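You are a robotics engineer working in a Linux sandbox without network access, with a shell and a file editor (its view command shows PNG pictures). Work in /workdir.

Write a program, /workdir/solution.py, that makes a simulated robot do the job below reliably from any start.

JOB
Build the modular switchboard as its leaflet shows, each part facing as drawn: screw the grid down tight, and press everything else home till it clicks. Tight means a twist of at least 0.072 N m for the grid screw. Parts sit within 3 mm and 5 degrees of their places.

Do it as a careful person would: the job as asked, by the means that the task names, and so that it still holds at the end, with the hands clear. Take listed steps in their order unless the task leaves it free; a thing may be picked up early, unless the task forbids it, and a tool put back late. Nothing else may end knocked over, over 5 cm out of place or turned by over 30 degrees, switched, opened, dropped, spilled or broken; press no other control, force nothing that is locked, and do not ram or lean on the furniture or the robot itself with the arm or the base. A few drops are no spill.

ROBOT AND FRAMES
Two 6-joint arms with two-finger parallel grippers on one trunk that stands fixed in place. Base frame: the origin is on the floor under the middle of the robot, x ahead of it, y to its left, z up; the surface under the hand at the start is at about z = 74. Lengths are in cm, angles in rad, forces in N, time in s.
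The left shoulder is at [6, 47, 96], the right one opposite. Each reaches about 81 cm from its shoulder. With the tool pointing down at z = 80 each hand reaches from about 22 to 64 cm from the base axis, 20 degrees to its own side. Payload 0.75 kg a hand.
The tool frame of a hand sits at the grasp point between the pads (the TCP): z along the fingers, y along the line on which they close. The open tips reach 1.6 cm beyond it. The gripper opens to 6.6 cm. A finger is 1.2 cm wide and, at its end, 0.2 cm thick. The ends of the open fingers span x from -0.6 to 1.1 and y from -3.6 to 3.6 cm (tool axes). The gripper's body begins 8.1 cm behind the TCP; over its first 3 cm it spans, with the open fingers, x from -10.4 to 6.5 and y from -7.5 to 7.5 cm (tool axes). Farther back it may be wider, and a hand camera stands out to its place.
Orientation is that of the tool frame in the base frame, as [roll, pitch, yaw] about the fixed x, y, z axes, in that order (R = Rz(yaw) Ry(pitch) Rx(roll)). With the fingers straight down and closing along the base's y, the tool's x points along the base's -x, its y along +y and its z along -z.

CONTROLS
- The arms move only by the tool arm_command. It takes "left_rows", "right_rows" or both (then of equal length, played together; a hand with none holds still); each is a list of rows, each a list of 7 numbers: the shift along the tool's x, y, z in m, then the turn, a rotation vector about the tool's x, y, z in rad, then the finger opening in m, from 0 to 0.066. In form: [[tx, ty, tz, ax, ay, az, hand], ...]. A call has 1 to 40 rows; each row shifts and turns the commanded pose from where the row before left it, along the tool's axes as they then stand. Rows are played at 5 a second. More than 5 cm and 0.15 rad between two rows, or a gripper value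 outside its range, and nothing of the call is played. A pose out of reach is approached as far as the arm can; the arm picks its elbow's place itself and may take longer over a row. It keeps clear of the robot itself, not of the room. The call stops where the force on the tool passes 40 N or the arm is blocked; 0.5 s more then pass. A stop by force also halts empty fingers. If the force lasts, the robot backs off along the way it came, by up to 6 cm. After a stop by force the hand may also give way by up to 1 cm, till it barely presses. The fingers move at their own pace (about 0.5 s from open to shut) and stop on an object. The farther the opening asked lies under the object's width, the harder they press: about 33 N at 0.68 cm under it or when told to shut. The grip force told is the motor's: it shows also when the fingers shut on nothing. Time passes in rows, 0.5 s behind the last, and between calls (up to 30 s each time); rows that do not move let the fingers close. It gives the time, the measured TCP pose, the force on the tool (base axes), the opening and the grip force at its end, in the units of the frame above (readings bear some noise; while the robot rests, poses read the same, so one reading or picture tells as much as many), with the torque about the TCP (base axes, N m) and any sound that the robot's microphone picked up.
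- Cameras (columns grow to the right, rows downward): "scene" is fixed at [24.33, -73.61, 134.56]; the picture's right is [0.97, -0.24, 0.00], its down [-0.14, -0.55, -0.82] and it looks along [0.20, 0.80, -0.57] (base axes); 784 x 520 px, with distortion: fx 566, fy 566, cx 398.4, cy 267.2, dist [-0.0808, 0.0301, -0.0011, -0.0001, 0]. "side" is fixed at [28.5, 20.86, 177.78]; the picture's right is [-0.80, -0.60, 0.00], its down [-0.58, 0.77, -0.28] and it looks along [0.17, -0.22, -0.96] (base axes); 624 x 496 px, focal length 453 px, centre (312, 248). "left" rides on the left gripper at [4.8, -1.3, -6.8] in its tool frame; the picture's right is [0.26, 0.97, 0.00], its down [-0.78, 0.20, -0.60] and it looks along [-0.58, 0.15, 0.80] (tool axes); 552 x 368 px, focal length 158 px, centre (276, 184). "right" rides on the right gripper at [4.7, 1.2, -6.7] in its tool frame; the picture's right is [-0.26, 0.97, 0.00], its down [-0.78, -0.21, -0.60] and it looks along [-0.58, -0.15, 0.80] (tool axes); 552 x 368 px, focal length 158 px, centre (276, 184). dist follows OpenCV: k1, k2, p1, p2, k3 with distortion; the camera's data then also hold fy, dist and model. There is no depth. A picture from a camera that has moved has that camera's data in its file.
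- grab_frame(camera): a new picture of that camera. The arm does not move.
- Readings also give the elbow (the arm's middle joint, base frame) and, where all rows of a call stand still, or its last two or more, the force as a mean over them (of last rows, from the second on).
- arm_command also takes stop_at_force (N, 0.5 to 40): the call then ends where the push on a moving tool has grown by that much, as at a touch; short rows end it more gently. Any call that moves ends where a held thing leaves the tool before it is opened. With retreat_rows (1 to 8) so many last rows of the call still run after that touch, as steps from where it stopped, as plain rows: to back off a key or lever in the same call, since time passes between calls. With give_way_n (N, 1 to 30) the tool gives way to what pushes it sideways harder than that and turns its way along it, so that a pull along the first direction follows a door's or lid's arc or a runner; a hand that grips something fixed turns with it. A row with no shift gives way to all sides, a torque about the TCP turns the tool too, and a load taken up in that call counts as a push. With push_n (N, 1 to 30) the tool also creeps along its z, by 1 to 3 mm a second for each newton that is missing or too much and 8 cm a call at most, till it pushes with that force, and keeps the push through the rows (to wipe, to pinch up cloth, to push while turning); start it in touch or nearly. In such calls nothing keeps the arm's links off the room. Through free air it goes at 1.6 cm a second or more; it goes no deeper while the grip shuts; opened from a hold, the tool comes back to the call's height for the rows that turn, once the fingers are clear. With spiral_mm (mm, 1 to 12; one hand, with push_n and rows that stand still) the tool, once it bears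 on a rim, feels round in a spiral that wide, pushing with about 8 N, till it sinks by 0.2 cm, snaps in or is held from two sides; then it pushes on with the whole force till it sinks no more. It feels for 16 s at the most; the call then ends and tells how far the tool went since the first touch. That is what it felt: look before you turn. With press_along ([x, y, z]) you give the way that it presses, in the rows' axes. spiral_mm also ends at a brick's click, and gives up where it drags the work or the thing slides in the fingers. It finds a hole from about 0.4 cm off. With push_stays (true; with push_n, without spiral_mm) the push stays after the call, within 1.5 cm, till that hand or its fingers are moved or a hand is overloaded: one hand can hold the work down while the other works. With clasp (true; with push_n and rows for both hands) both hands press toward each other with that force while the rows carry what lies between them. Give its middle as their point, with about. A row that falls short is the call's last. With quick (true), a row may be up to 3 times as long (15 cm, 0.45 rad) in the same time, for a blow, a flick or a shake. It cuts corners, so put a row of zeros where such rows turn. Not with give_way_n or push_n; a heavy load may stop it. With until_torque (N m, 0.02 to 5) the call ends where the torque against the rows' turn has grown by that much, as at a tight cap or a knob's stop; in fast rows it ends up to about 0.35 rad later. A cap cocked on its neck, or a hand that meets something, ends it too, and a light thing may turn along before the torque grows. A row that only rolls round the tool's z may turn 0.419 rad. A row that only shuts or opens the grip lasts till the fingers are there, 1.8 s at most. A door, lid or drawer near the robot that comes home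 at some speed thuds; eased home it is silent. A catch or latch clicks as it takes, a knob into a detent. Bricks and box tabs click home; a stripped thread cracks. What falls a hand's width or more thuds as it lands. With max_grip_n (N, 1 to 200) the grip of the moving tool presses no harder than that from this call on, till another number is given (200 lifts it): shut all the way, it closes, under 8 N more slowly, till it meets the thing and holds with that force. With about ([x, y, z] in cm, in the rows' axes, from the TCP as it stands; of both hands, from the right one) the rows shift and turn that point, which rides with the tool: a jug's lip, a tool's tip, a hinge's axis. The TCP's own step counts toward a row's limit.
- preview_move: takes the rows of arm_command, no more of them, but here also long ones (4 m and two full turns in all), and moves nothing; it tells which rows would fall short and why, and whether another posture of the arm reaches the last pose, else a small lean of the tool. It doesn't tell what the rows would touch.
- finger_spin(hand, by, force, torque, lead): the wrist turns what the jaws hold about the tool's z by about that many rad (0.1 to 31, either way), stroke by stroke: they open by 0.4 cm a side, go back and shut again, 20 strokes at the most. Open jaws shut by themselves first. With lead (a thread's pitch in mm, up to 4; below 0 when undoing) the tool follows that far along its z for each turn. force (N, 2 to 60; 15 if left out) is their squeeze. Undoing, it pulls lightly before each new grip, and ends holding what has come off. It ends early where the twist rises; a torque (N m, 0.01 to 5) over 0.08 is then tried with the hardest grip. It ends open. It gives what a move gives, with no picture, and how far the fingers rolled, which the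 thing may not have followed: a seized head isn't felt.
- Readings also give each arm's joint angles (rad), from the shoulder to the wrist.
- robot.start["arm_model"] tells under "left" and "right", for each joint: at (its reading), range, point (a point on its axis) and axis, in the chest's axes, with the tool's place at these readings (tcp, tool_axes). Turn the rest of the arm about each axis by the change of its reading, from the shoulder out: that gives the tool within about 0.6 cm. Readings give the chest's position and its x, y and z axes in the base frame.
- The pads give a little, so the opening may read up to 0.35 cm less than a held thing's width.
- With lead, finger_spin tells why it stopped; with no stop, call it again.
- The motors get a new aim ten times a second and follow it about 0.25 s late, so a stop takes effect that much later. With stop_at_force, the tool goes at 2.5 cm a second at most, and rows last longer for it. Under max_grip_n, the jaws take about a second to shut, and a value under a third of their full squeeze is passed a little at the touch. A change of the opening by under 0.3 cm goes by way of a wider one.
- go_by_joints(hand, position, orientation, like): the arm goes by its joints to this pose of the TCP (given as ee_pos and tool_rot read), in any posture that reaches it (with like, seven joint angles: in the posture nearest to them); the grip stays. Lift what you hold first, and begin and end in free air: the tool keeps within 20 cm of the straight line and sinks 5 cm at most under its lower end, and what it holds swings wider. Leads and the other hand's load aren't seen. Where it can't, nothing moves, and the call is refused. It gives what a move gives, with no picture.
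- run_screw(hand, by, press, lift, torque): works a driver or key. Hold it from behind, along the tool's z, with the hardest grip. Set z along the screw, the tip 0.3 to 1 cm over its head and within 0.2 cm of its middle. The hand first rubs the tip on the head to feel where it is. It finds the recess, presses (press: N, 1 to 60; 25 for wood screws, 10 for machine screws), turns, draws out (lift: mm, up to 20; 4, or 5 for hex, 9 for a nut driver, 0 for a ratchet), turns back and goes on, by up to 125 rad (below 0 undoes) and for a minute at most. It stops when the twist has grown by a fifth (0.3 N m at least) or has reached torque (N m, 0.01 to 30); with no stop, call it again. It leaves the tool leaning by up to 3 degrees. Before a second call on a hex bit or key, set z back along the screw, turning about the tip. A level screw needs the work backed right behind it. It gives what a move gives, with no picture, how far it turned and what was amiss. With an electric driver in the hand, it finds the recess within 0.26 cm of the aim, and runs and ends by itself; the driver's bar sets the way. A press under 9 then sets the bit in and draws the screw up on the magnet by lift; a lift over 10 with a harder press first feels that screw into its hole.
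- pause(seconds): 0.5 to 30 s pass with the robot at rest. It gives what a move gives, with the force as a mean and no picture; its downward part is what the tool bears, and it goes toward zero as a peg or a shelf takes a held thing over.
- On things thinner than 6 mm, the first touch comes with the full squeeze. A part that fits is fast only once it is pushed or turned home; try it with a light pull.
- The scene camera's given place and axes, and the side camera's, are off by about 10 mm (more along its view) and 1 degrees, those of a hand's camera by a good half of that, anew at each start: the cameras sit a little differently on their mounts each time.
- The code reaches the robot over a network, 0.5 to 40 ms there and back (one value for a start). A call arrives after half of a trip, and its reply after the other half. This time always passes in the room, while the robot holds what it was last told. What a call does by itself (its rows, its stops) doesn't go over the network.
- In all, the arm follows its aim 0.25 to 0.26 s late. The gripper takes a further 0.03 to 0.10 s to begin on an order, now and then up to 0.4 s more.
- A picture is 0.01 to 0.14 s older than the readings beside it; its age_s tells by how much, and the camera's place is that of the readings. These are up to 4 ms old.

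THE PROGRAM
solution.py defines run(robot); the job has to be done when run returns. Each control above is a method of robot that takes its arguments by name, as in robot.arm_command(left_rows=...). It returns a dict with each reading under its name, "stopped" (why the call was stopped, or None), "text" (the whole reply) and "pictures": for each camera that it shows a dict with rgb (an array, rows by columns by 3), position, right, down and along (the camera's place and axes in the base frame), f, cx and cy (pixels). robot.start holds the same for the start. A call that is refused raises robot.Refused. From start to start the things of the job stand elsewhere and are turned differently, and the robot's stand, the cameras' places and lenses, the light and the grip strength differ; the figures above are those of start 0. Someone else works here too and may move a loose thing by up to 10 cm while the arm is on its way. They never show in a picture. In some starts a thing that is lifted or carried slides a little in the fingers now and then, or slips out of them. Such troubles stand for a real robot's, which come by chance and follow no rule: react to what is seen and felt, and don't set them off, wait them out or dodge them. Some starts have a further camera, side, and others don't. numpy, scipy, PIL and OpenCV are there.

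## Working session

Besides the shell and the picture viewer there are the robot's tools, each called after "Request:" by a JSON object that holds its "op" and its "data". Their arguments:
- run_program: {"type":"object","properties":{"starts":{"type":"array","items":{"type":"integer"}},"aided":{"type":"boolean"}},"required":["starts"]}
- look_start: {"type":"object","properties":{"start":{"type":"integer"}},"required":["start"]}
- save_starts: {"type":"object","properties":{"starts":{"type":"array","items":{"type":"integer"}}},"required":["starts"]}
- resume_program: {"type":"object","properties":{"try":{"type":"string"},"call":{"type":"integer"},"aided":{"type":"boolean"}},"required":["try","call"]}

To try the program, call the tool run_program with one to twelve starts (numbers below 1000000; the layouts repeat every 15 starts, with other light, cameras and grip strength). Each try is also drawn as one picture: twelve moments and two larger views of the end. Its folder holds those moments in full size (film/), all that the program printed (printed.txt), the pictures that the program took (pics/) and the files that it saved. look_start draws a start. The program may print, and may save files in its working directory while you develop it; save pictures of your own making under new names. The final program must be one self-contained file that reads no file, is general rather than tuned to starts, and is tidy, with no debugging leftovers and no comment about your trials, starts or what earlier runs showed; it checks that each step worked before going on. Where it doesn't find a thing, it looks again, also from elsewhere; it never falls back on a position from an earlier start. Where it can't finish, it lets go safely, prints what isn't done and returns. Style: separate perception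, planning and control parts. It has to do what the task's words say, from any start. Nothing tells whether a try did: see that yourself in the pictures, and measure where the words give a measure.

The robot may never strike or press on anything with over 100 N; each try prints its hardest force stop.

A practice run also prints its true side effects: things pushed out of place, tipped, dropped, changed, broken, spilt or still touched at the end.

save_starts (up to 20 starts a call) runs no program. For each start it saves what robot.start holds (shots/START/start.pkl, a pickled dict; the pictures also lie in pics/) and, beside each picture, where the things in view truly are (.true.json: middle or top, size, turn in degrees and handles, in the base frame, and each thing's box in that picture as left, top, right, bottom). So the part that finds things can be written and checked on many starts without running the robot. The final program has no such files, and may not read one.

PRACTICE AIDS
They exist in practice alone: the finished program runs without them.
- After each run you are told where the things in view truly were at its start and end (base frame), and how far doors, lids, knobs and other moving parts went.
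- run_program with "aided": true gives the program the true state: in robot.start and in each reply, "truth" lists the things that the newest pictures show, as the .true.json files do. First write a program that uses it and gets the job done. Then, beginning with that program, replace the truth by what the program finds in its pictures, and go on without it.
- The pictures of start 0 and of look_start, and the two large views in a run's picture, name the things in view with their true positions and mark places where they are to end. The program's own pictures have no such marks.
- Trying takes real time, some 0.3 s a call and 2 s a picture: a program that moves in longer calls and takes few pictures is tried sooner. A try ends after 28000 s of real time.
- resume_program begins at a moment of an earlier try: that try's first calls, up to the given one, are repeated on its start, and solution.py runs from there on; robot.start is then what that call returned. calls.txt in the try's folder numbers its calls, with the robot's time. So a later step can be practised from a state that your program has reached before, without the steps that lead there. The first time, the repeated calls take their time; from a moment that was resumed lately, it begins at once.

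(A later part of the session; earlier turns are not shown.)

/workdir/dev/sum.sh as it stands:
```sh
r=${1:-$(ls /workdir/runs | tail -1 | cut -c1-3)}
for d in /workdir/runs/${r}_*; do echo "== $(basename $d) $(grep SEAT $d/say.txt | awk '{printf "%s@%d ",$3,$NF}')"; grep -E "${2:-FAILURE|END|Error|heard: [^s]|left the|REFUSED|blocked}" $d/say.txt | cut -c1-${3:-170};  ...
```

Request:
{"op": "run_program", "data": {"starts": [0,1,3,5,6,7,9,13], "aided": true}}

```text
start 0: the program ran to its end; ended at 1616 s after 1122 calls; force stops 0; side effects: module switch is still touched; picture: runs/044_start0/film.png
truly, at the start (base frame, cm): grey module grid middle [46.2, 29.0, 77.6], turned -90.0 degrees; blue neutral bar middle [63.4, -24.4, 75.9], turned 100.0 degrees; green earth bar middle [64.2, -16.2, 75.9], turned 2.0 degrees; grid screw middle [36.2, -9.9, 74.9], turned 55.0 degrees; grid screw middle [51.0, -24.6, 76.1], turned -160.0 degrees; amber indicator module middle [44.2, -21.4, 76.9], turned 79.0 degrees; white rocker switch middle [48.7, -15.3, 76.9], turned -62.0 degrees; white rocker switch middle [42.2, -14.8, 76.9], turned -164.0 degrees; white rocker switch middle [38.3, -32.8, 76.9], turned 166.0 degrees; fan regulator middle [58.2, -33.0, 77.4], turned -90.0 degrees; red power switch middle [44.9, -34.1, 76.9], turned 104.0 degrees; socket module middle [56.7, -26.5, 76.9], turned -178.0 degrees; cream blank module middle [50.9, -34.8, 76.9], turned 155.0 degrees; white rocker switch middle [54.9, -19.7, 76.9], turned -4.0 degrees; grey bell push middle [38.5, -21.8, 76.9], turned 4.0 degrees; white cover plate middle [61.8, 29.0, 77.7], turned -90.0 degrees
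truly, at the end (base frame, cm): grey module grid middle [50.4, 1.8, 79.5], turned -90.0 degrees; blue neutral bar middle [53.3, 1.9, 76.5], turned -90.0 degrees; green earth bar middle [47.3, 1.9, 76.5], turned 90.0 degrees; grid screw middle [50.3, -7.1, 79.5], turned 155.0 degrees; amber indicator module middle [53.7, 7.4, 79.4], turned -90.0 degrees; white rocker switch middle [48.8, -15.4, 76.9], turned -62.0 degrees; white rocker switch middle [54.8, 3.0, 81.4], turned -87.0 degrees; white rocker switch middle [54.8, 4.7, 85.2], turned -88.0 degrees; fan regulator middle [65.0, -35.0, 77.4], turned -93.0 degrees; red power switch middle [45.0, -34.2, 76.9], turned 104.0 degrees; socket module middle [56.8, -26.6, 76.9], turned -177.0 degrees; cream blank module middle [51.0, -34.9, 76.9], turned 155.0 degrees; white rocker switch middle [55.0, -19.8, 76.9], turned -4.0 degrees; grey bell push middle [38.6, -21.9, 76.9], turned 4.0 degrees; white cover plate middle [61.8, 28.9, 77.7], turned -90.0 degrees; black regulator knob middle [56.2, -12.4, 75.9], turned -59.0 degrees
A grid screw took a twist of 0.093 N m.
A grid screw took a twist of 0.081 N m.

start 1: the program ran to its end; ended at 276 s after 192 calls; force stops 0; side effects: none; picture: runs/044_start1/film.png
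truly, at the start (base frame, cm): grey module grid middle [36.2, 29.0, 77.6], turned -90.0 degrees; blue neutral bar middle [52.2, -18.5, 75.9], turned -90.0 degrees; green earth bar middle [57.2, -18.5, 75.9], turned -90.0 degrees; grid screw middle [46.6, -26.8, 76.1], turned 159.0 degrees; grid screw middle [54.9, -10.8, 76.1], turned 31.0 degrees; amber indicator module middle [36.4, -33.0, 76.9], turned 134.0 degrees; white rocker switch middle [30.6, -13.4, 76.9], turned -138.0 degrees; white rocker switch middle [40.0, -27.4, 76.9], turned -90.0 degrees; white rocker switch middle [26.7, -6.2, 75.7], turned -2.0 degrees; fan regulator middle [51.6, -26.8, 77.4], turned -89.0 degrees; red power switch middle [32.5, -27.4, 76.9], turned -90.0 degrees; socket module middle [42.3, -20.7, 76.9], turned -10.0 degrees; cream blank module middle [29.3, -36.9, 76.9], turned 103.0 degrees; white rocker switch middle [43.4, -14.3, 76.9], turned -132.0 degrees; grey bell push middle [33.8, -22.0, 76.9], turned 25.0 degrees; white cover plate middle [51.8, 29.0, 77.7], turned -90.0 degrees
truly, at the end (base frame, cm): grey module grid middle [36.2, 29.0, 77.6], turned -90.0 degrees; blue neutral bar middle [43.2, 2.0, 76.5], turned -90.0 degrees; green earth bar middle [57.2, -18.5, 75.9], turned -90.0 degrees; grid screw middle [46.6, -26.8, 76.1], turned 159.0 degrees; grid screw middle [54.9, -10.8, 76.1], turned 30.0 degrees; amber indicator module middle [36.4, -33.0, 76.9], turned 134.0 degrees; white rocker switch middle [30.6, -13.4, 76.9], turned -138.0 degrees; white rocker switch middle [40.0, -27.4, 76.9], turned -90.0 degrees; white rocker switch middle [26.7, -6.2, 75.7], turned -2.0 degrees; fan regulator middle [51.6, -26.8, 77.4], turned -89.0 degrees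; red power switch middle [32.5, -27.4, 76.9], turned -90.0 degrees; socket module middle [42.3, -20.7, 76.9], turned -10.0 degrees; cream blank module middle [29.3, -36.9, 76.9], turned 103.0 degrees; white rocker switch middle [43.4, -14.3, 76.9], turned -132.0 degrees; grey bell push middle [33.8, -22.0, 76.9], turned 25.0 degrees; white cover plate middle [51.8, 29.0, 77.7], turned -90.0 degrees

start 3: the program ran to its end; ended at 2300 s after 2094 calls; force stops 0; side effects: none; picture: runs/044_start3/film.png
truly, at the start (base frame, cm): grey module grid middle [41.2, 29.0, 77.6], turned -90.0 degrees; blue neutral bar middle [33.5, 0.5, 75.9], turned -97.0 degrees; green earth bar middle [62.2, -18.5, 75.9], turned -90.0 degrees; grid screw middle [44.7, -27.7, 76.1], turned 43.0 degrees; grid screw middle [61.9, -38.3, 76.1], turned -48.0 degrees; amber indicator module middle [34.9, -19.5, 76.9], turned -159.0 degrees; white rocker switch middle [57.5, -11.7, 76.9], turned -68.0 degrees; white rocker switch middle [57.2, -18.7, 76.9], turned -156.0 degrees; white rocker switch middle [37.5, -33.6, 76.9], turned -90.0 degrees; fan regulator middle [54.1, -32.8, 77.4], turned -177.0 degrees; red power switch middle [39.8, -15.9, 76.9], turned -7.0 degrees; socket module middle [53.2, -25.5, 76.9], turned -90.0 degrees; cream blank module middle [46.1, -37.3, 76.9], turned 116.0 degrees; white rocker switch middle [47.9, -14.8, 76.9], turned -163.0 degrees; grey bell push middle [35.4, -26.6, 76.9], turned -112.0 degrees; white cover plate middle [56.8, 29.0, 77.7], turned -90.0 degrees
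truly, at the end (base frame, cm): grey module grid middle [44.8, 2.2, 79.5], turned -90.0 degrees; blue neutral bar middle [47.8, 2.2, 76.5], turned 90.0 degrees; green earth bar middle [41.8, 2.2, 76.5], turned -90.0 degrees; grid screw middle [44.8, -6.8, 79.3], turned -77.0 degrees; grid screw middle [44.8, 11.2, 79.3], turned -132.0 degrees; amber indicator module middle [34.6, -19.5, 76.9], turned -159.0 degrees; white rocker switch middle [57.2, -11.6, 76.9], turned -68.0 degrees; white rocker switch middle [56.9, -18.6, 76.9], turned -156.0 degrees; white rocker switch middle [37.2, -33.5, 76.9], turned -90.0 degrees; fan regulator middle [53.8, -32.7, 77.4], turned -177.0 degrees; red power switch middle [39.5, -15.9, 76.9], turned -7.0 degrees; socket module middle [52.9, -25.4, 76.9], turned -90.0 degrees; cream blank module middle [45.8, -37.2, 76.9], turned 116.0 degrees; white rocker switch middle [47.6, -14.7, 76.9], turned -163.0 degrees; grey bell push middle [35.1, -26.6, 76.9], turned -112.0 degrees; white cover plate middle [56.6, 29.1, 77.7], turned -90.0 degrees
A grid screw took a twist of 0.082 N m.

start 5: the program ran to its end; ended at 741 s after 519 calls; force stops 0; side effects: none; picture: runs/044_start5/film.png
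truly, at the start (base frame, cm): grey module grid middle [36.2, 34.0, 77.6], turned -90.0 degrees; blue neutral bar middle [49.8, -8.9, 75.9], turned -54.0 degrees; green earth bar middle [57.2, -13.5, 75.9], turned -90.0 degrees; grid screw middle [56.4, -7.3, 76.1], turned 125.0 degrees; grid screw middle [53.4, -22.3, 76.1], turned 45.0 degrees; amber indicator module middle [43.7, -11.8, 76.9], turned -166.0 degrees; white rocker switch middle [30.6, -13.7, 76.9], turned -137.0 degrees; white rocker switch middle [26.9, -3.1, 75.7], turned -179.0 degrees; white rocker switch middle [32.5, -28.6, 76.9], turned -90.0 degrees; fan regulator middle [48.2, -28.0, 77.4], turned -90.0 degrees; red power switch middle [36.5, -15.6, 76.9], turned 12.0 degrees; socket module middle [45.2, -22.2, 76.9], turned -90.0 degrees; cream blank module middle [40.0, -28.6, 76.9], turned -90.0 degrees; white rocker switch middle [39.2, -22.5, 76.9], turned -156.0 degrees; grey bell push middle [28.5, 5.1, 76.9], turned -176.0 degrees; white cover plate middle [51.8, 34.0, 77.7], turned -90.0 degrees
truly, at the end (base frame, cm): grey module grid middle [40.2, 7.0, 79.5], turned -90.0 degrees; blue neutral bar middle [43.1, 6.9, 76.5], turned -90.0 degrees; green earth bar middle [37.1, 6.9, 76.5], turned -90.0 degrees; grid screw middle [31.6, -5.3, 76.1], turned 127.0 degrees; grid screw middle [40.1, -2.1, 79.3], turned 10.0 degrees; amber indicator module middle [43.7, -11.8, 76.9], turned -166.0 degrees; white rocker switch middle [30.6, -13.7, 76.9], turned -137.0 degrees; white rocker switch middle [26.9, -3.1, 75.7], turned -179.0 degrees; white rocker switch middle [32.5, -28.6, 76.9], turned -90.0 degrees; fan regulator middle [48.2, -28.0, 77.4], turned -90.0 degrees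; red power switch middle [36.5, -15.6, 76.9], turned 11.0 degrees; socket module middle [45.2, -22.2, 76.9], turned -90.0 degrees; cream blank module middle [40.0, -28.6, 76.9], turned -90.0 degrees; white rocker switch middle [39.2, -22.5, 76.9], turned -156.0 degrees; grey bell push middle [28.5, 5.1, 76.9], turned -176.0 degrees; white cover plate middle [51.8, 34.0, 77.7], turned -90.0 degrees
A grid screw took a twist of 0.081 N m.

start 6: the program ran to its end; ended at 245 s after 173 calls; force stops 0; side effects: none; picture: runs/044_start6/film.png
truly, at the start (base frame, cm): grey module grid middle [36.2, 24.0, 77.6], turned -90.0 degrees; blue neutral bar middle [53.6, -17.1, 75.9], turned -177.0 degrees; green earth bar middle [57.2, -23.5, 75.9], turned -90.0 degrees; amber indicator module middle [31.3, -40.6, 76.9], turned -34.0 degrees; white rocker switch middle [33.7, -18.2, 76.9], turned 67.0 degrees; white rocker switch middle [40.0, -32.4, 76.9], turned -90.0 degrees; white rocker switch middle [29.9, -27.0, 76.9], turned 84.0 degrees; fan regulator middle [48.8, -39.3, 77.4], turned 155.0 degrees; red power switch middle [32.5, -32.4, 76.9], turned -90.0 degrees; socket module middle [49.0, -31.3, 76.9], turned 24.0 degrees; cream blank module middle [37.1, -26.5, 76.9], turned -30.0 degrees; white rocker switch middle [52.2, -22.0, 76.9], turned 146.0 degrees; grey bell push middle [46.1, -22.3, 76.9], turned -11.0 degrees; white cover plate middle [51.8, 24.0, 77.7], turned -90.0 degrees; black regulator knob middle [55.7, -39.5, 75.9], turned 90.0 degrees; wooden wall box middle [40.2, -3.0, 77.7], turned -90.0 degrees
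truly, at the end (base frame, cm): grey module grid middle [36.2, 24.0, 77.6], turned -90.0 degrees; blue neutral bar middle [43.2, -3.0, 76.5], turned -90.0 degrees; green earth bar middle [57.2, -23.5, 75.9], turned -90.0 degrees; amber indicator module middle [31.3, -40.6, 76.9], turned -34.0 degrees; white rocker switch middle [33.7, -18.2, 76.9], turned 67.0 degrees; white rocker switch middle [40.0, -32.4, 76.9], turned -90.0 degrees; white rocker switch middle [29.9, -27.0, 76.9], turned 84.0 degrees; fan regulator middle [48.8, -39.3, 77.4], turned 155.0 degrees; red power switch middle [32.5, -32.4, 76.9], turned -90.0 degrees; socket module middle [49.0, -31.3, 76.9], turned 24.0 degrees; cream blank module middle [37.1, -26.5, 76.9], turned -30.0 degrees; white rocker switch middle [52.4, -22.1, 76.9], turned 141.0 degrees; grey bell push middle [46.1, -22.3, 76.9], turned -11.0 degrees; white cover plate middle [51.8, 24.0, 77.7], turned -90.0 degrees; black regulator knob middle [55.7, -39.5, 75.9], turned 90.0 degrees; wooden wall box middle [40.2, -3.0, 77.7], turned -90.0 degrees

start 7: the program ran to its end; ended at 2300 s after 2157 calls; force stops 0; side effects: grid screw is still touched; picture: runs/044_start7/film.png
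truly, at the start (base frame, cm): grey module grid middle [36.2, 44.0, 77.6], turned -90.0 degrees; blue neutral bar middle [52.2, -3.5, 75.9], turned -90.0 degrees; green earth bar middle [57.2, -3.5, 75.9], turned -90.0 degrees; grid screw middle [53.5, -14.5, 76.1], turned 102.0 degrees; amber indicator module middle [40.0, -6.2, 76.9], turned -90.0 degrees; white rocker switch middle [29.1, 9.1, 76.9], turned -1.0 degrees; white rocker switch middle [28.5, -0.3, 76.9], turned -65.0 degrees; white rocker switch middle [29.0, -20.9, 76.9], turned -31.0 degrees; fan regulator middle [56.6, -21.2, 77.4], turned -115.0 degrees; red power switch middle [29.4, -13.9, 76.9], turned -75.0 degrees; socket module middle [48.2, -10.5, 76.9], turned -90.0 degrees; cream blank module middle [47.5, -3.3, 76.9], turned -140.0 degrees; white rocker switch middle [36.0, -18.0, 76.9], turned -172.0 degrees; grey bell push middle [50.2, -19.1, 76.9], turned -16.0 degrees; white cover plate middle [51.8, 44.0, 77.7], turned -90.0 degrees; black regulator knob middle [42.5, -19.4, 75.9], turned -97.0 degrees
truly, at the end (base frame, cm): grey module grid middle [40.1, 17.2, 79.5], turned -91.0 degrees; blue neutral bar middle [43.0, 17.2, 76.5], turned -91.0 degrees; green earth bar middle [37.0, 17.3, 76.5], turned 89.0 degrees; grid screw middle [39.8, 8.3, 79.3], turned -133.0 degrees; amber indicator module middle [39.8, -6.0, 76.9], turned -90.0 degrees; white rocker switch middle [28.9, 9.4, 76.9], turned -1.0 degrees; white rocker switch middle [28.3, 0.0, 76.9], turned -65.0 degrees; white rocker switch middle [28.7, -20.6, 76.9], turned -31.0 degrees; fan regulator middle [56.3, -21.0, 77.4], turned -115.0 degrees; red power switch middle [29.1, -13.6, 76.9], turned -75.0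 degrees; socket module middle [48.0, -10.3, 76.9], turned -90.0 degrees; cream blank module middle [47.3, -3.1, 76.9], turned -140.0 degrees; white rocker switch middle [35.7, -17.8, 76.9], turned -172.0 degrees; grey bell push middle [49.9, -18.9, 76.9], turned -16.0 degrees; white cover plate middle [51.7, 44.2, 77.7], turned -90.0 degrees; black regulator knob middle [42.2, -19.2, 75.9], turned -97.0 degrees

start 9: the program ran to its end; ended at 459 s after 368 calls; force stops 0; side effects: none; picture: runs/044_start9/film.png
truly, at the start (base frame, cm): grey module grid middle [36.2, 34.0, 77.6], turned -90.0 degrees; blue neutral bar middle [52.2, -13.5, 75.9], turned -90.0 degrees; green earth bar middle [57.2, -13.5, 75.9], turned -90.0 degrees; grid screw middle [44.4, -13.5, 76.1], turned 26.0 degrees; grid screw middle [57.1, -28.6, 76.1], turned 48.0 degrees; amber indicator module middle [41.0, -18.3, 76.9], turned -97.0 degrees; white rocker switch middle [29.9, -9.7, 76.9], turned 5.0 degrees; white rocker switch middle [47.9, -8.8, 76.9], turned 24.0 degrees; white rocker switch middle [39.0, -32.3, 76.9], turned 89.0 degrees; fan regulator middle [40.6, -24.9, 77.4], turned 131.0 degrees; red power switch middle [33.5, -23.5, 76.9], turned -141.0 degrees; socket module middle [48.2, -20.5, 76.9], turned -90.0 degrees; cream blank module middle [28.9, -31.3, 76.9], turned 97.0 degrees; white rocker switch middle [36.7, -9.1, 76.9], turned 13.0 degrees; grey bell push middle [50.2, -29.9, 76.9], turned 37.0 degrees; white cover plate middle [51.8, 34.0, 77.7], turned -90.0 degrees
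truly, at the end (base frame, cm): grey module grid middle [40.3, 6.9, 79.5], turned -90.0 degrees; blue neutral bar middle [43.2, 6.9, 76.5], turned -90.0 degrees; green earth bar middle [37.2, 6.9, 76.5], turned -90.0 degrees; grid screw middle [40.8, -2.0, 80.1], turned -139.0 degrees; grid screw middle [57.1, -28.6, 76.1], turned 48.0 degrees; amber indicator module middle [41.0, -18.3, 76.9], turned -97.0 degrees; white rocker switch middle [29.9, -9.7, 76.9], turned 5.0 degrees; white rocker switch middle [47.9, -8.8, 76.9], turned 24.0 degrees; white rocker switch middle [39.0, -32.3, 76.9], turned 89.0 degrees; fan regulator middle [40.6, -24.9, 77.4], turned 131.0 degrees; red power switch middle [33.5, -23.5, 76.9], turned -141.0 degrees; socket module middle [48.2, -20.5, 76.9], turned -90.0 degrees; cream blank module middle [28.9, -31.3, 76.9], turned 97.0 degrees; white rocker switch middle [36.7, -9.1, 76.9], turned 13.0 degrees; grey bell push middle [50.2, -29.9, 76.9], turned 37.0 degrees; white cover plate middle [51.8, 34.0, 77.7], turned -90.0 degrees

start 13: the program ran to its end; ended at 2301 s after 2055 calls; force stops 0; side effects: module switch on the floor; grid screw is still touched; picture: runs/044_start13/film.png
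truly, at the start (base frame, cm): grey module grid middle [36.2, 34.0, 77.6], turned -90.0 degrees; blue neutral bar middle [52.2, -13.5, 75.9], turned -90.0 degrees; green earth bar middle [57.2, -13.5, 75.9], turned -90.0 degrees; grid screw middle [37.8, -25.2, 76.1], turned -145.0 degrees; amber indicator module middle [38.6, -19.9, 76.9], turned 68.0 degrees; white rocker switch middle [28.3, -3.1, 76.9], turned 47.0 degrees; white rocker switch middle [47.7, -14.3, 76.9], turned 179.0 degrees; white rocker switch middle [37.0, -10.7, 76.9], turned 95.0 degrees; fan regulator middle [50.1, -28.2, 77.4], turned -101.0 degrees; red power switch middle [29.5, -28.8, 76.9], turned 179.0 degrees; socket module middle [48.2, -20.5, 76.9], turned -90.0 degrees; cream blank module middle [32.4, -16.4, 76.9], turned 4.0 degrees; white rocker switch middle [29.3, -9.4, 76.9], turned -11.0 degrees; grey bell push middle [50.6, -5.8, 76.9], turned 3.0 degrees; white cover plate middle [51.8, 34.0, 77.7], turned -90.0 degrees; black regulator knob middle [36.1, -29.3, 75.9], turned -98.0 degrees
truly, at the end (base frame, cm): grey module grid middle [39.9, 7.2, 79.5], turned -90.0 degrees; blue neutral bar middle [42.9, 7.2, 76.5], turned -90.0 degrees; green earth bar middle [36.9, 7.2, 76.5], turned -90.0 degrees; grid screw middle [39.9, 16.2, 79.3], turned 7.0 degrees; grid screw middle [39.9, -1.8, 79.3], turned 113.0 degrees; amber indicator module middle [38.4, -19.8, 76.9], turned 68.0 degrees; white rocker switch middle [48.9, -25.5, 1.7], turned -41.0 degrees; white rocker switch middle [47.5, -14.2, 76.9], turned 179.0 degrees; white rocker switch middle [36.8, -10.6, 76.9], turned 95.0 degrees; fan regulator middle [49.9, -28.1, 77.4], turned -101.0 degrees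; red power switch middle [29.3, -28.7, 76.9], turned 179.0 degrees; socket module middle [48.1, -20.5, 76.9], turned -91.0 degrees; cream blank module middle [32.2, -16.3, 76.9], turned 4.0 degrees; white rocker switch middle [29.1, -9.3, 76.9], turned -11.0 degrees; grey bell push middle [52.6, -3.6, 76.9], turned 6.0 degrees; white cover plate middle [51.6, 34.1, 77.7], turned -90.0 degrees
A grid screw took a twist of 0.081 N m.
```

```bash
cd /workdir; sh dev/sum.sh 044 "FAILURE|END|Error|heard: [^s]|left the|REFUSED|blocked|lost" 150 | grep -v "went since"
```

```text
== 044_start0 0@237 1@426 2@469 3@525 4@858 5@998 6@1121 
[205] lost blue neutral bar [-9. -30.69 0.02] y29.5 t0.2
[205] FAILURE the blue neutral bar is not where it was
[482] FAILURE the screw does not pull the grid down tight
[536] ! w 0.77 stopped in row 3 (left hand): the arm was blocked (hand on something outside)
[562] FAILURE the screw does not pull the grid down tight
[594] ! w 0.0 stopped in row 2 (left hand): the held thing left the tool
[666] ! w 0.0 stopped in row 3 (left hand): the held thing left the tool
[956] lost white rocker switch [3.39 3.43 2.4 ] y-0.1 t0.0
[956] FAILURE the white rocker switch does not sit in its place
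[965] lost white rocker switch [-1.29 -2.49 4.09] y90.4 t0.2
[965] FAILURE the white rocker switch is not where it was
[998] lost white rocker switch [-4.13 -7.76 4.6 ] y-179.9 t0.1
[998] FAILURE the white rocker switch or a part beside it lies otherwise than it seemed
[1122] LAST FAILURE the white rocker switch does not go into its seat
[1122] END clock 1615.9 real 2070.5 cpu 254.27 MB 250
== 044_start1 0@238 1@276 
[192] FAILURE there is no free way for the arm
[192] FAILURE there is no free way for the arm
[192] FAILURE there is no free way for the arm
[192] FAILURE there is no free way for the arm
[192] FAILURE there is no free way for the arm
[192] FAILURE there is no free way for the arm
[192] LAST FAILURE there is no free way for the arm
[192] END clock 276.4 real 256.15 cpu 34.83 MB 244
== 044_start13 0@232 1@260 2@293 3@335 4@880 
[467] ! w 0.0 stopped in row 1 (right hand): the held thing left the tool
[506] ! w 0.0 stopped in row 3 (right hand): the held thing left the tool
[539] ! w 0.0 stopped in row 1 (right hand): the held thing left the tool
[604] ! w 0.0 stopped in row 1 (right hand): the held thing left the tool
[620] ! w 0.0 stopped in row 3 (right hand): the held thing left the tool
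[653] ! w 0.0 stopped in row 3 (right hand): the held thing left the tool
[673] ! w 0.0 stopped in row 3 (right hand): the held thing left the tool
[776] ! w 0.82 heard: thud
[995] ! w 0.0 stopped in row 3 (left hand): the held thing left the tool
[1122] ! w 0.0 stopped in row 3 (left hand): the held thing left the tool
[1221] ! w 0.0 stopped in row 3 (left hand): the held thing left the tool
[1287] ! w 0.0 stopped in row 1 (left hand): the held thing left the tool
[1332] FAILURE the screw does not pull the grid down tight
[1606] ! w 0.0 stopped in row 3 (left hand): the held thing left the tool
[1670] ! w 0.0 stopped in row 1 (left hand): the held thing left the tool
[1898] ! w 0.0 stopped in row 3 (left hand): the held thing left the tool
[1905] FAILURE the screw does not pull the grid down tight
[2055] END clock 2301.1 real 3298.94 cpu 83.21 MB 235
== 044_start3 0@187 1@250 2@318 3@360 4@1711 
[601] ! w 0.0 stopped in row 3 (right hand): the held thing left the tool
[619] ! w 0.0 stopped in row 3 (right hand): the held thing left the tool
[763] ! w 0.0 stopped in row 3 (right hand): the held thing left the tool
[869] ! w 0.0 stopped in row 3 (right hand): the held thing left the tool
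[892] FAILURE the screw does not pull the grid down tight
[907] FAILURE the fingers missed the screw's head
[936] ! w 0.0 stopped in row 3 (right hand): the held thing left the tool
[1196] ! w 0.0 stopped in row 3 (right hand): the held thing left the tool
[1325] FAILURE the fingers missed the screw's head
[1422] ! w 0.0 stopped in row 2 (right hand): the held thing left the tool
[1554] ! w 0.0 stopped in row 3 (right hand): the held thing left the tool
[1767] ! w 0.0 stopped in row 3 (left hand): the held thing left the tool
[2059] ! w 0.0 stopped in row 3 (left hand): the held thing left the tool
[2094] END clock 2300.4 real 3604.6 cpu 90.66 MB 221
== 044_start5 0@243 1@361 2@395 3@432 4@649 
[163] lost grid screw [16.15 -14.24 0.02] y-0.0 t0.0
[163] FAILURE the blue neutral bar or a part beside it lies otherwise than it seemed
[172] lost grid screw [16.14 -14.22 -0.01] y0.0 t0.0
[172] FAILURE the blue neutral bar or a part beside it lies otherwise than it seemed
[184] lost grid screw [16.17 -14.21 -0.01] y0.0 t0.0
[184] FAILURE the blue neutral bar or a part beside it lies otherwise than it seemed
[489] lost grid screw [-9.1 -12.5 0. ] y0.0 t0.0
[489] FAILURE the grid screw is not where it was
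[498] lost grid screw [-8.58 -12.28 -0. ] y0.0 t0.0
[498] FAILURE the grid screw is not where it was
[507] lost grid screw [-8.58 -12.28 -0.01] y0.0 t0.0
[507] FAILURE the grid screw is not where it was
[519] lost grid screw [-8.48 -12.27 -0.01] y-0.0 t0.0
[519] LAST FAILURE the grid screw is not where it was
[519] END clock 740.8 real 711.72 cpu 110.4 MB 241
== 044_start6 0@177 1@245 
[173] FAILURE there is no free way for the arm
[173] FAILURE there is no free way for the arm
[173] FAILURE there is no free way for the arm
[173] FAILURE there is no free way for the arm
[173] FAILURE there is no free way for the arm
[173] FAILURE there is no free way for the arm
[173] LAST FAILURE there is no free way for the arm
[173] END clock 245.0 real 239.03 cpu 32.66 MB 222
== 044_start7 0@179 1@261 2@359 3@392 
[207] lost green earth bar [-9.1 -23. 0. ] y0.0 t0.0
[207] FAILURE the green earth bar is not where it was
[589] ! w 0.0 stopped in row 3 (left hand): the held thing left the tool
[861] FAILURE the screw does not pull the grid down tight
[1187] ! w 0.0 stopped in row 3 (left hand): the held thing left the tool
[1201] ! w 0.0 stopped in row 3 (left hand): the held thing left the tool
[1358] ! w 0.0 stopped in row 3 (left hand): the held thing left the tool
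[1467] FAILURE the screw does not pull the grid down tight
[1525] ! w 0.0 stopped in row 3 (left hand): the held thing left the tool
[2068] FAILURE the screw does not pull the grid down tight
[2078] ! w 0.0 stopped in row 14 (left hand): the held thing left the tool
[2157] END clock 2300.2 real 3544.35 cpu 73.71 MB 223
== 044_start9 0@181 1@238 2@315 3@359 
[179] lost grid screw [ 4.15 -20.48 -0.01] y-0.0 t0.0
[179] FAILURE the green earth bar or a part beside it lies otherwise than it seemed
[191] lost grid screw [ 4.11 -20.55 0.01] y0.0 t0.0
[191] FAILURE the green earth bar or a part beside it lies otherwise than it seemed
[203] lost grid screw [ 4.23 -20.57 -0. ] y0.0 t0.0
[203] FAILURE the green earth bar or a part beside it lies otherwise than it seemed
[328] FAILURE the fingers missed the screw's head
[342] FAILURE the fingers missed the screw's head
[353] FAILURE the fingers missed the screw's head
[368] LAST FAILURE the fingers missed the screw's head
[368] END clock 458.7 real 415.56 cpu 43.41 MB 220
```

```bash
cd /workdir && for s in 5 7; do echo == $s; grep -E "stroke|SEAT [34]|offset|left the" runs/044_start$s/say.txt | sed -n '/SEAT 3/,$p' | head -34 | cut -c1-130; done
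```

```text
== 5
[281] SEAT 3 grid screw call 280 t 432.8
[312] offset [(16, 26), (26, 26), (13, 26), (12, 26)] <-0 -1 41|0.1 -0.1 0.0>
[321] stroke [0.03 -0.02 -0.02] 5.2 False w 0.78 2.3 [-1] 0.0
[334] stroke [-0.06 0.03 -0.12] 5.19 False w 0.78 0.3 [-1] 0.0
[344] stroke [0.02 -0.06 -0.04] 5.19 False w 0.78 -0.1 [2] 0.0
[354] stroke [-0.09 0.07 0.01] 5.2 False w 0.78 0.8 [-1] 0.0
[363] stroke [0.05 -0.07 -0.01] 5.19 False w 0.78 6.3 [0] 0.0
[372] stroke [-0.02 0.04 0.03] 4.27 True w 0.78 -1.0 [2] 0.0
[392] stroke [-0.02 -0.06 0.02] 2.32 False w 0.78 2.4 [1 7 -2 3 0 1 1 -2] 1.36
[401] stroke [-0.07 0.04 -0. ] 5.19 False w 0.78 3.3 [7] 0.0
[410] stroke [0.05 -0. 0. ] 0.18 True w 0.74 4.6 [-3] 0.0
[427] stroke [-0.01 -0.1 -0.03] 2.31 False w 0.77 5.5 [6 5 3 9 13 7 15 5] 7.93
[443] stroke [-0.03 -0.04 -0.01] 2.3 False w 0.73 6.9 [6 9 6 5 11 11 4 12] 8.05
[459] stroke [0. -0.04 0.02] 2.31 False w 0.77 5.7 [3 12 2 5 9 12 8 14] 8.1
[464] offset [(23, 26), (15, 26), (13, 26), (13, 36)] <-1 -1 -3|0.1 -0.1 0.0>
[464] SEAT 4 grid screw call 463 t 649.5
== 7
[281] SEAT 3 grid screw call 280 t 392.0
[316] offset [(14, 26), (14, 26), (14, 26), (12, 28)] <-2 2 9|-0.1 -0.1 0.0>
[325] stroke [-0.01 0.01 0.03] 5.19 False w 0.78 4.9 [-2] 0.0
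[334] stroke [0.04 0.03 0.04] 5.19 False w 0.78 6.1 [4] 0.0
[343] stroke [0.04 0.04 0.01] 5.2 False w 0.78 5.6 [-2] 0.0
[352] stroke [0.05 0.1 -0.01] 5.2 False w 0.78 10.3 [-3] 0.0
[364] stroke [0.06 -0.01 -0.02] 4.6 True w 0.78 1.9 [-5] 0.0
[381] stroke [0.05 0.02 0.02] 2.32 False w 0.78 3.1 [2 -3 2 -1 1 -1 2 -3] -0.28
[390] stroke [0.01 0.09 -0.01] 5.19 False w 0.78 8.2 [2] 0.0
[399] stroke [-0.02 -0.02 0.03] 5.2 False w 0.78 6.4 [1] 0.0
[408] stroke [-0.04 0.02 -0.05] 5.19 False w 0.78 8.2 [3] 0.0
[424] stroke [0.02 0.06 -0.04] 2.32 False w 0.75 2.8 [7 7 15 6 2 5 -1 -1] 5.18
[440] stroke [-0.04 -0.05 -0.03] 2.32 False w 0.75 7.6 [8 7 7 9 -1 9 2 8] 6.34
[456] stroke [-0.06 -0.01 -0.03] 2.31 False w 0.75 6.0 [4 4 5 10 -4 9 4 1] 4.01
[472] stroke [-0. 0.05 -0.02] 2.31 False w 0.78 3.2 [10 8 12 8 3 4 3 6] 6.84
[488] stroke [0.03 0.08 0.02] 2.31 False w 0.75 5.8 [6 10 10 3 10 -1 9 7] 6.7
[507] stroke [0.06 0.05 -0.04] 2.31 False w 0.75 -4.9 [2 10 8 2 13 7 5 2] 5.99
[524] stroke [0.02 0.07 -0.05] 2.31 False w 0.75 -4.6 [0 12 10 10 9 0 5 4] 6.09
[540] stroke [-0. 0.11 -0.01] 2.31 False w 0.78 3.7 [5 7 9 11 9 2 7 4] 6.79
[556] stroke [0.06 0.05 -0.02] 2.31 False w 0.75 3.9 [8 8 9 11 8 6 -2 4] 6.55
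[573] stroke [-0.01 0.03 -0.04] 2.32 False w 0.75 -5.6 [6 10 9 8 5 6 -2 6] 5.92
[589] ! w 0.0 stopped in row 3 (left hand): the held thing left the tool
[589] stroke [-0. -0.04 0.03] 1.33 True w 0.0 -0.8 [4 4 -2 0 2] 0.95
[606] stroke [0. -0. -0.04] 2.31 False w 0.75 6.9 [10 7 7 9 3 5 0 10] 6.5
[622] stroke [0.04 0.06 -0.02] 2.31 False w 0.78 6.8 [6 4 5 7 6 7 7 7] 6.22
[641] stroke [-0.04 -0.01 -0.05] 2.33 False w 0.75 -5.7 [8 2 12 4 5 6 1 1] 4.84
[657] stroke [0.03 0.03 -0.03] 2.3 False w 0.72 6.8 [8 5 9 2 2 8 1 1] 4.61
[673] stroke [0.03 0.02 -0.03] 2.31 False w 0.72 3.7 [8 5 14 0 1 3 3 -1] 4.28
[689] stroke [0.05 0.06 -0.03] 2.31 False w 0.72 4.6 [4 3 14 2 4 7 1 1] 4.59
[705] stroke [0.07 0.07 -0. ] 2.31 False w 0.72 3.5 [7 1 10 0 4 6 2 3] 4.2
[721] stroke [0.02 -0.01 -0.03] 2.31 False w 0.78 3.9 [4 7 8 7 5 7 7 4] 6.06
[737] stroke [-0.05 -0.02 -0.04] 2.3 False w 0.78 1.1 [9 9 8 16 7 5 5 4] 7.96
[753] stroke [-0.02 0.01 -0.01] 2.31 False w 0.78 6.9 [8 5 5 8 6 4 10 8] 6.76
[773] stroke [-0.06 0.06 -0.01] 2.31 False w 0.72 0.9 [8 11 1 8 11 5 5 4] 6.79
```

```bash
cd /workdir && python3 -m dev.moves 044_start13 | cut -c1-160; grep -E "^\[7[5-9][0-9]\]" runs/044_start13/say.txt | cut -c1-130
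```

```text
== 044_start13
139 grey bell push [52.8, -3.7, 76.9] 6.0 0 | [([50.6, -5.8], 3.0, 138)]
760 grid screw [29.6, 0.3, 76.3] 90.0 2 | []
776 white rocker switch [48.0, -24.9, 2.3] -57.0 172 | []
777 white rocker switch [48.9, -25.5, 1.7] -41.0 180 | [([48.0, -24.9], -57.0, 776)]
[751] confirm grid screw 0.73 <-2 -3 -0|-0.0 0.0 -0.0> 0.0
[753] at <-5 -0 -4|0.0 -0.0 -0.2> [9.4 4. -3.6]
[756] held 25 38 <-2 1 1|0.0 -0.5 -0.0> w 0.8
[763] set down <12 1 4|0.0 -0.1 0.1> [0.3 0.4 6. ]
[765] PLAN grid screw [-10.6 -6.5 0. ] y0.0 t0.0 left 1.83 True tool [-10.26 -6.5 2.83] y-0.0 t0.0 [0.39 8.86 6.48] y-30.5 t0.0
[770] confirm grid screw 0.72 <9 -3 0|-0.0 -0.0 -0.0> 0.0
[773] confirm grid screw 0.65 <6 0 0|0.0 -0.1 -0.0> 0.0
[775] at <-3 5 -5|0.3 0.1 -0.0> [-2. 3.5 1.1]
[776] ! w 0.82 heard: thud
[778] held 22 36 <1 -1 -0|0.0 0.1 -0.0> w 0.82
[781] align 2.4 0.2 <-4 20 6|0.0 0.3 -0.0> box 259 288 [0.04 8.87 3.15] y-31.0 t0.3 hold 24 36 <-0 -2 2|0.3 -0.3 -0.0>
[783] align 2.4 0.07 <1 7 2|0.1 -0.2 0.0> box 254 283 [0.06 8.84 3.12] y-31.1 t0.3 hold 25 36 <-0 0 -0|0.0 -0.1 -0.4>
[784] align 1.82 0.14 <1 5 58|0.1 -0.1 0.0> box 252 283 [0.05 8.87 3.14] y-31.1 t0.3 hold 25 36 <1 -0 0|0.0 0.2 -0.6>
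[786] align 1.82 0.03 <2 3 5|-0.0 -0.2 0.0> box 241 279 [0.05 8.85 3.14] y-31.1 t0.2 hold 24 36 <1 0 -0|-0.0 0.3 -0.5>
[787] lower 0.7 <7 1 73|0.1 -0.2 0.0> [0.8 0.1 3.1]
[788] lower 0.4 <3 -0 51|-0.0 -0.2 0.0> [0.1 0.1 7.9]
[792] offset [(18, 26), (18, 26), (16, 26), (12, 28)] <-1 3 -6|-0.2 -0.0 -0.0>
```

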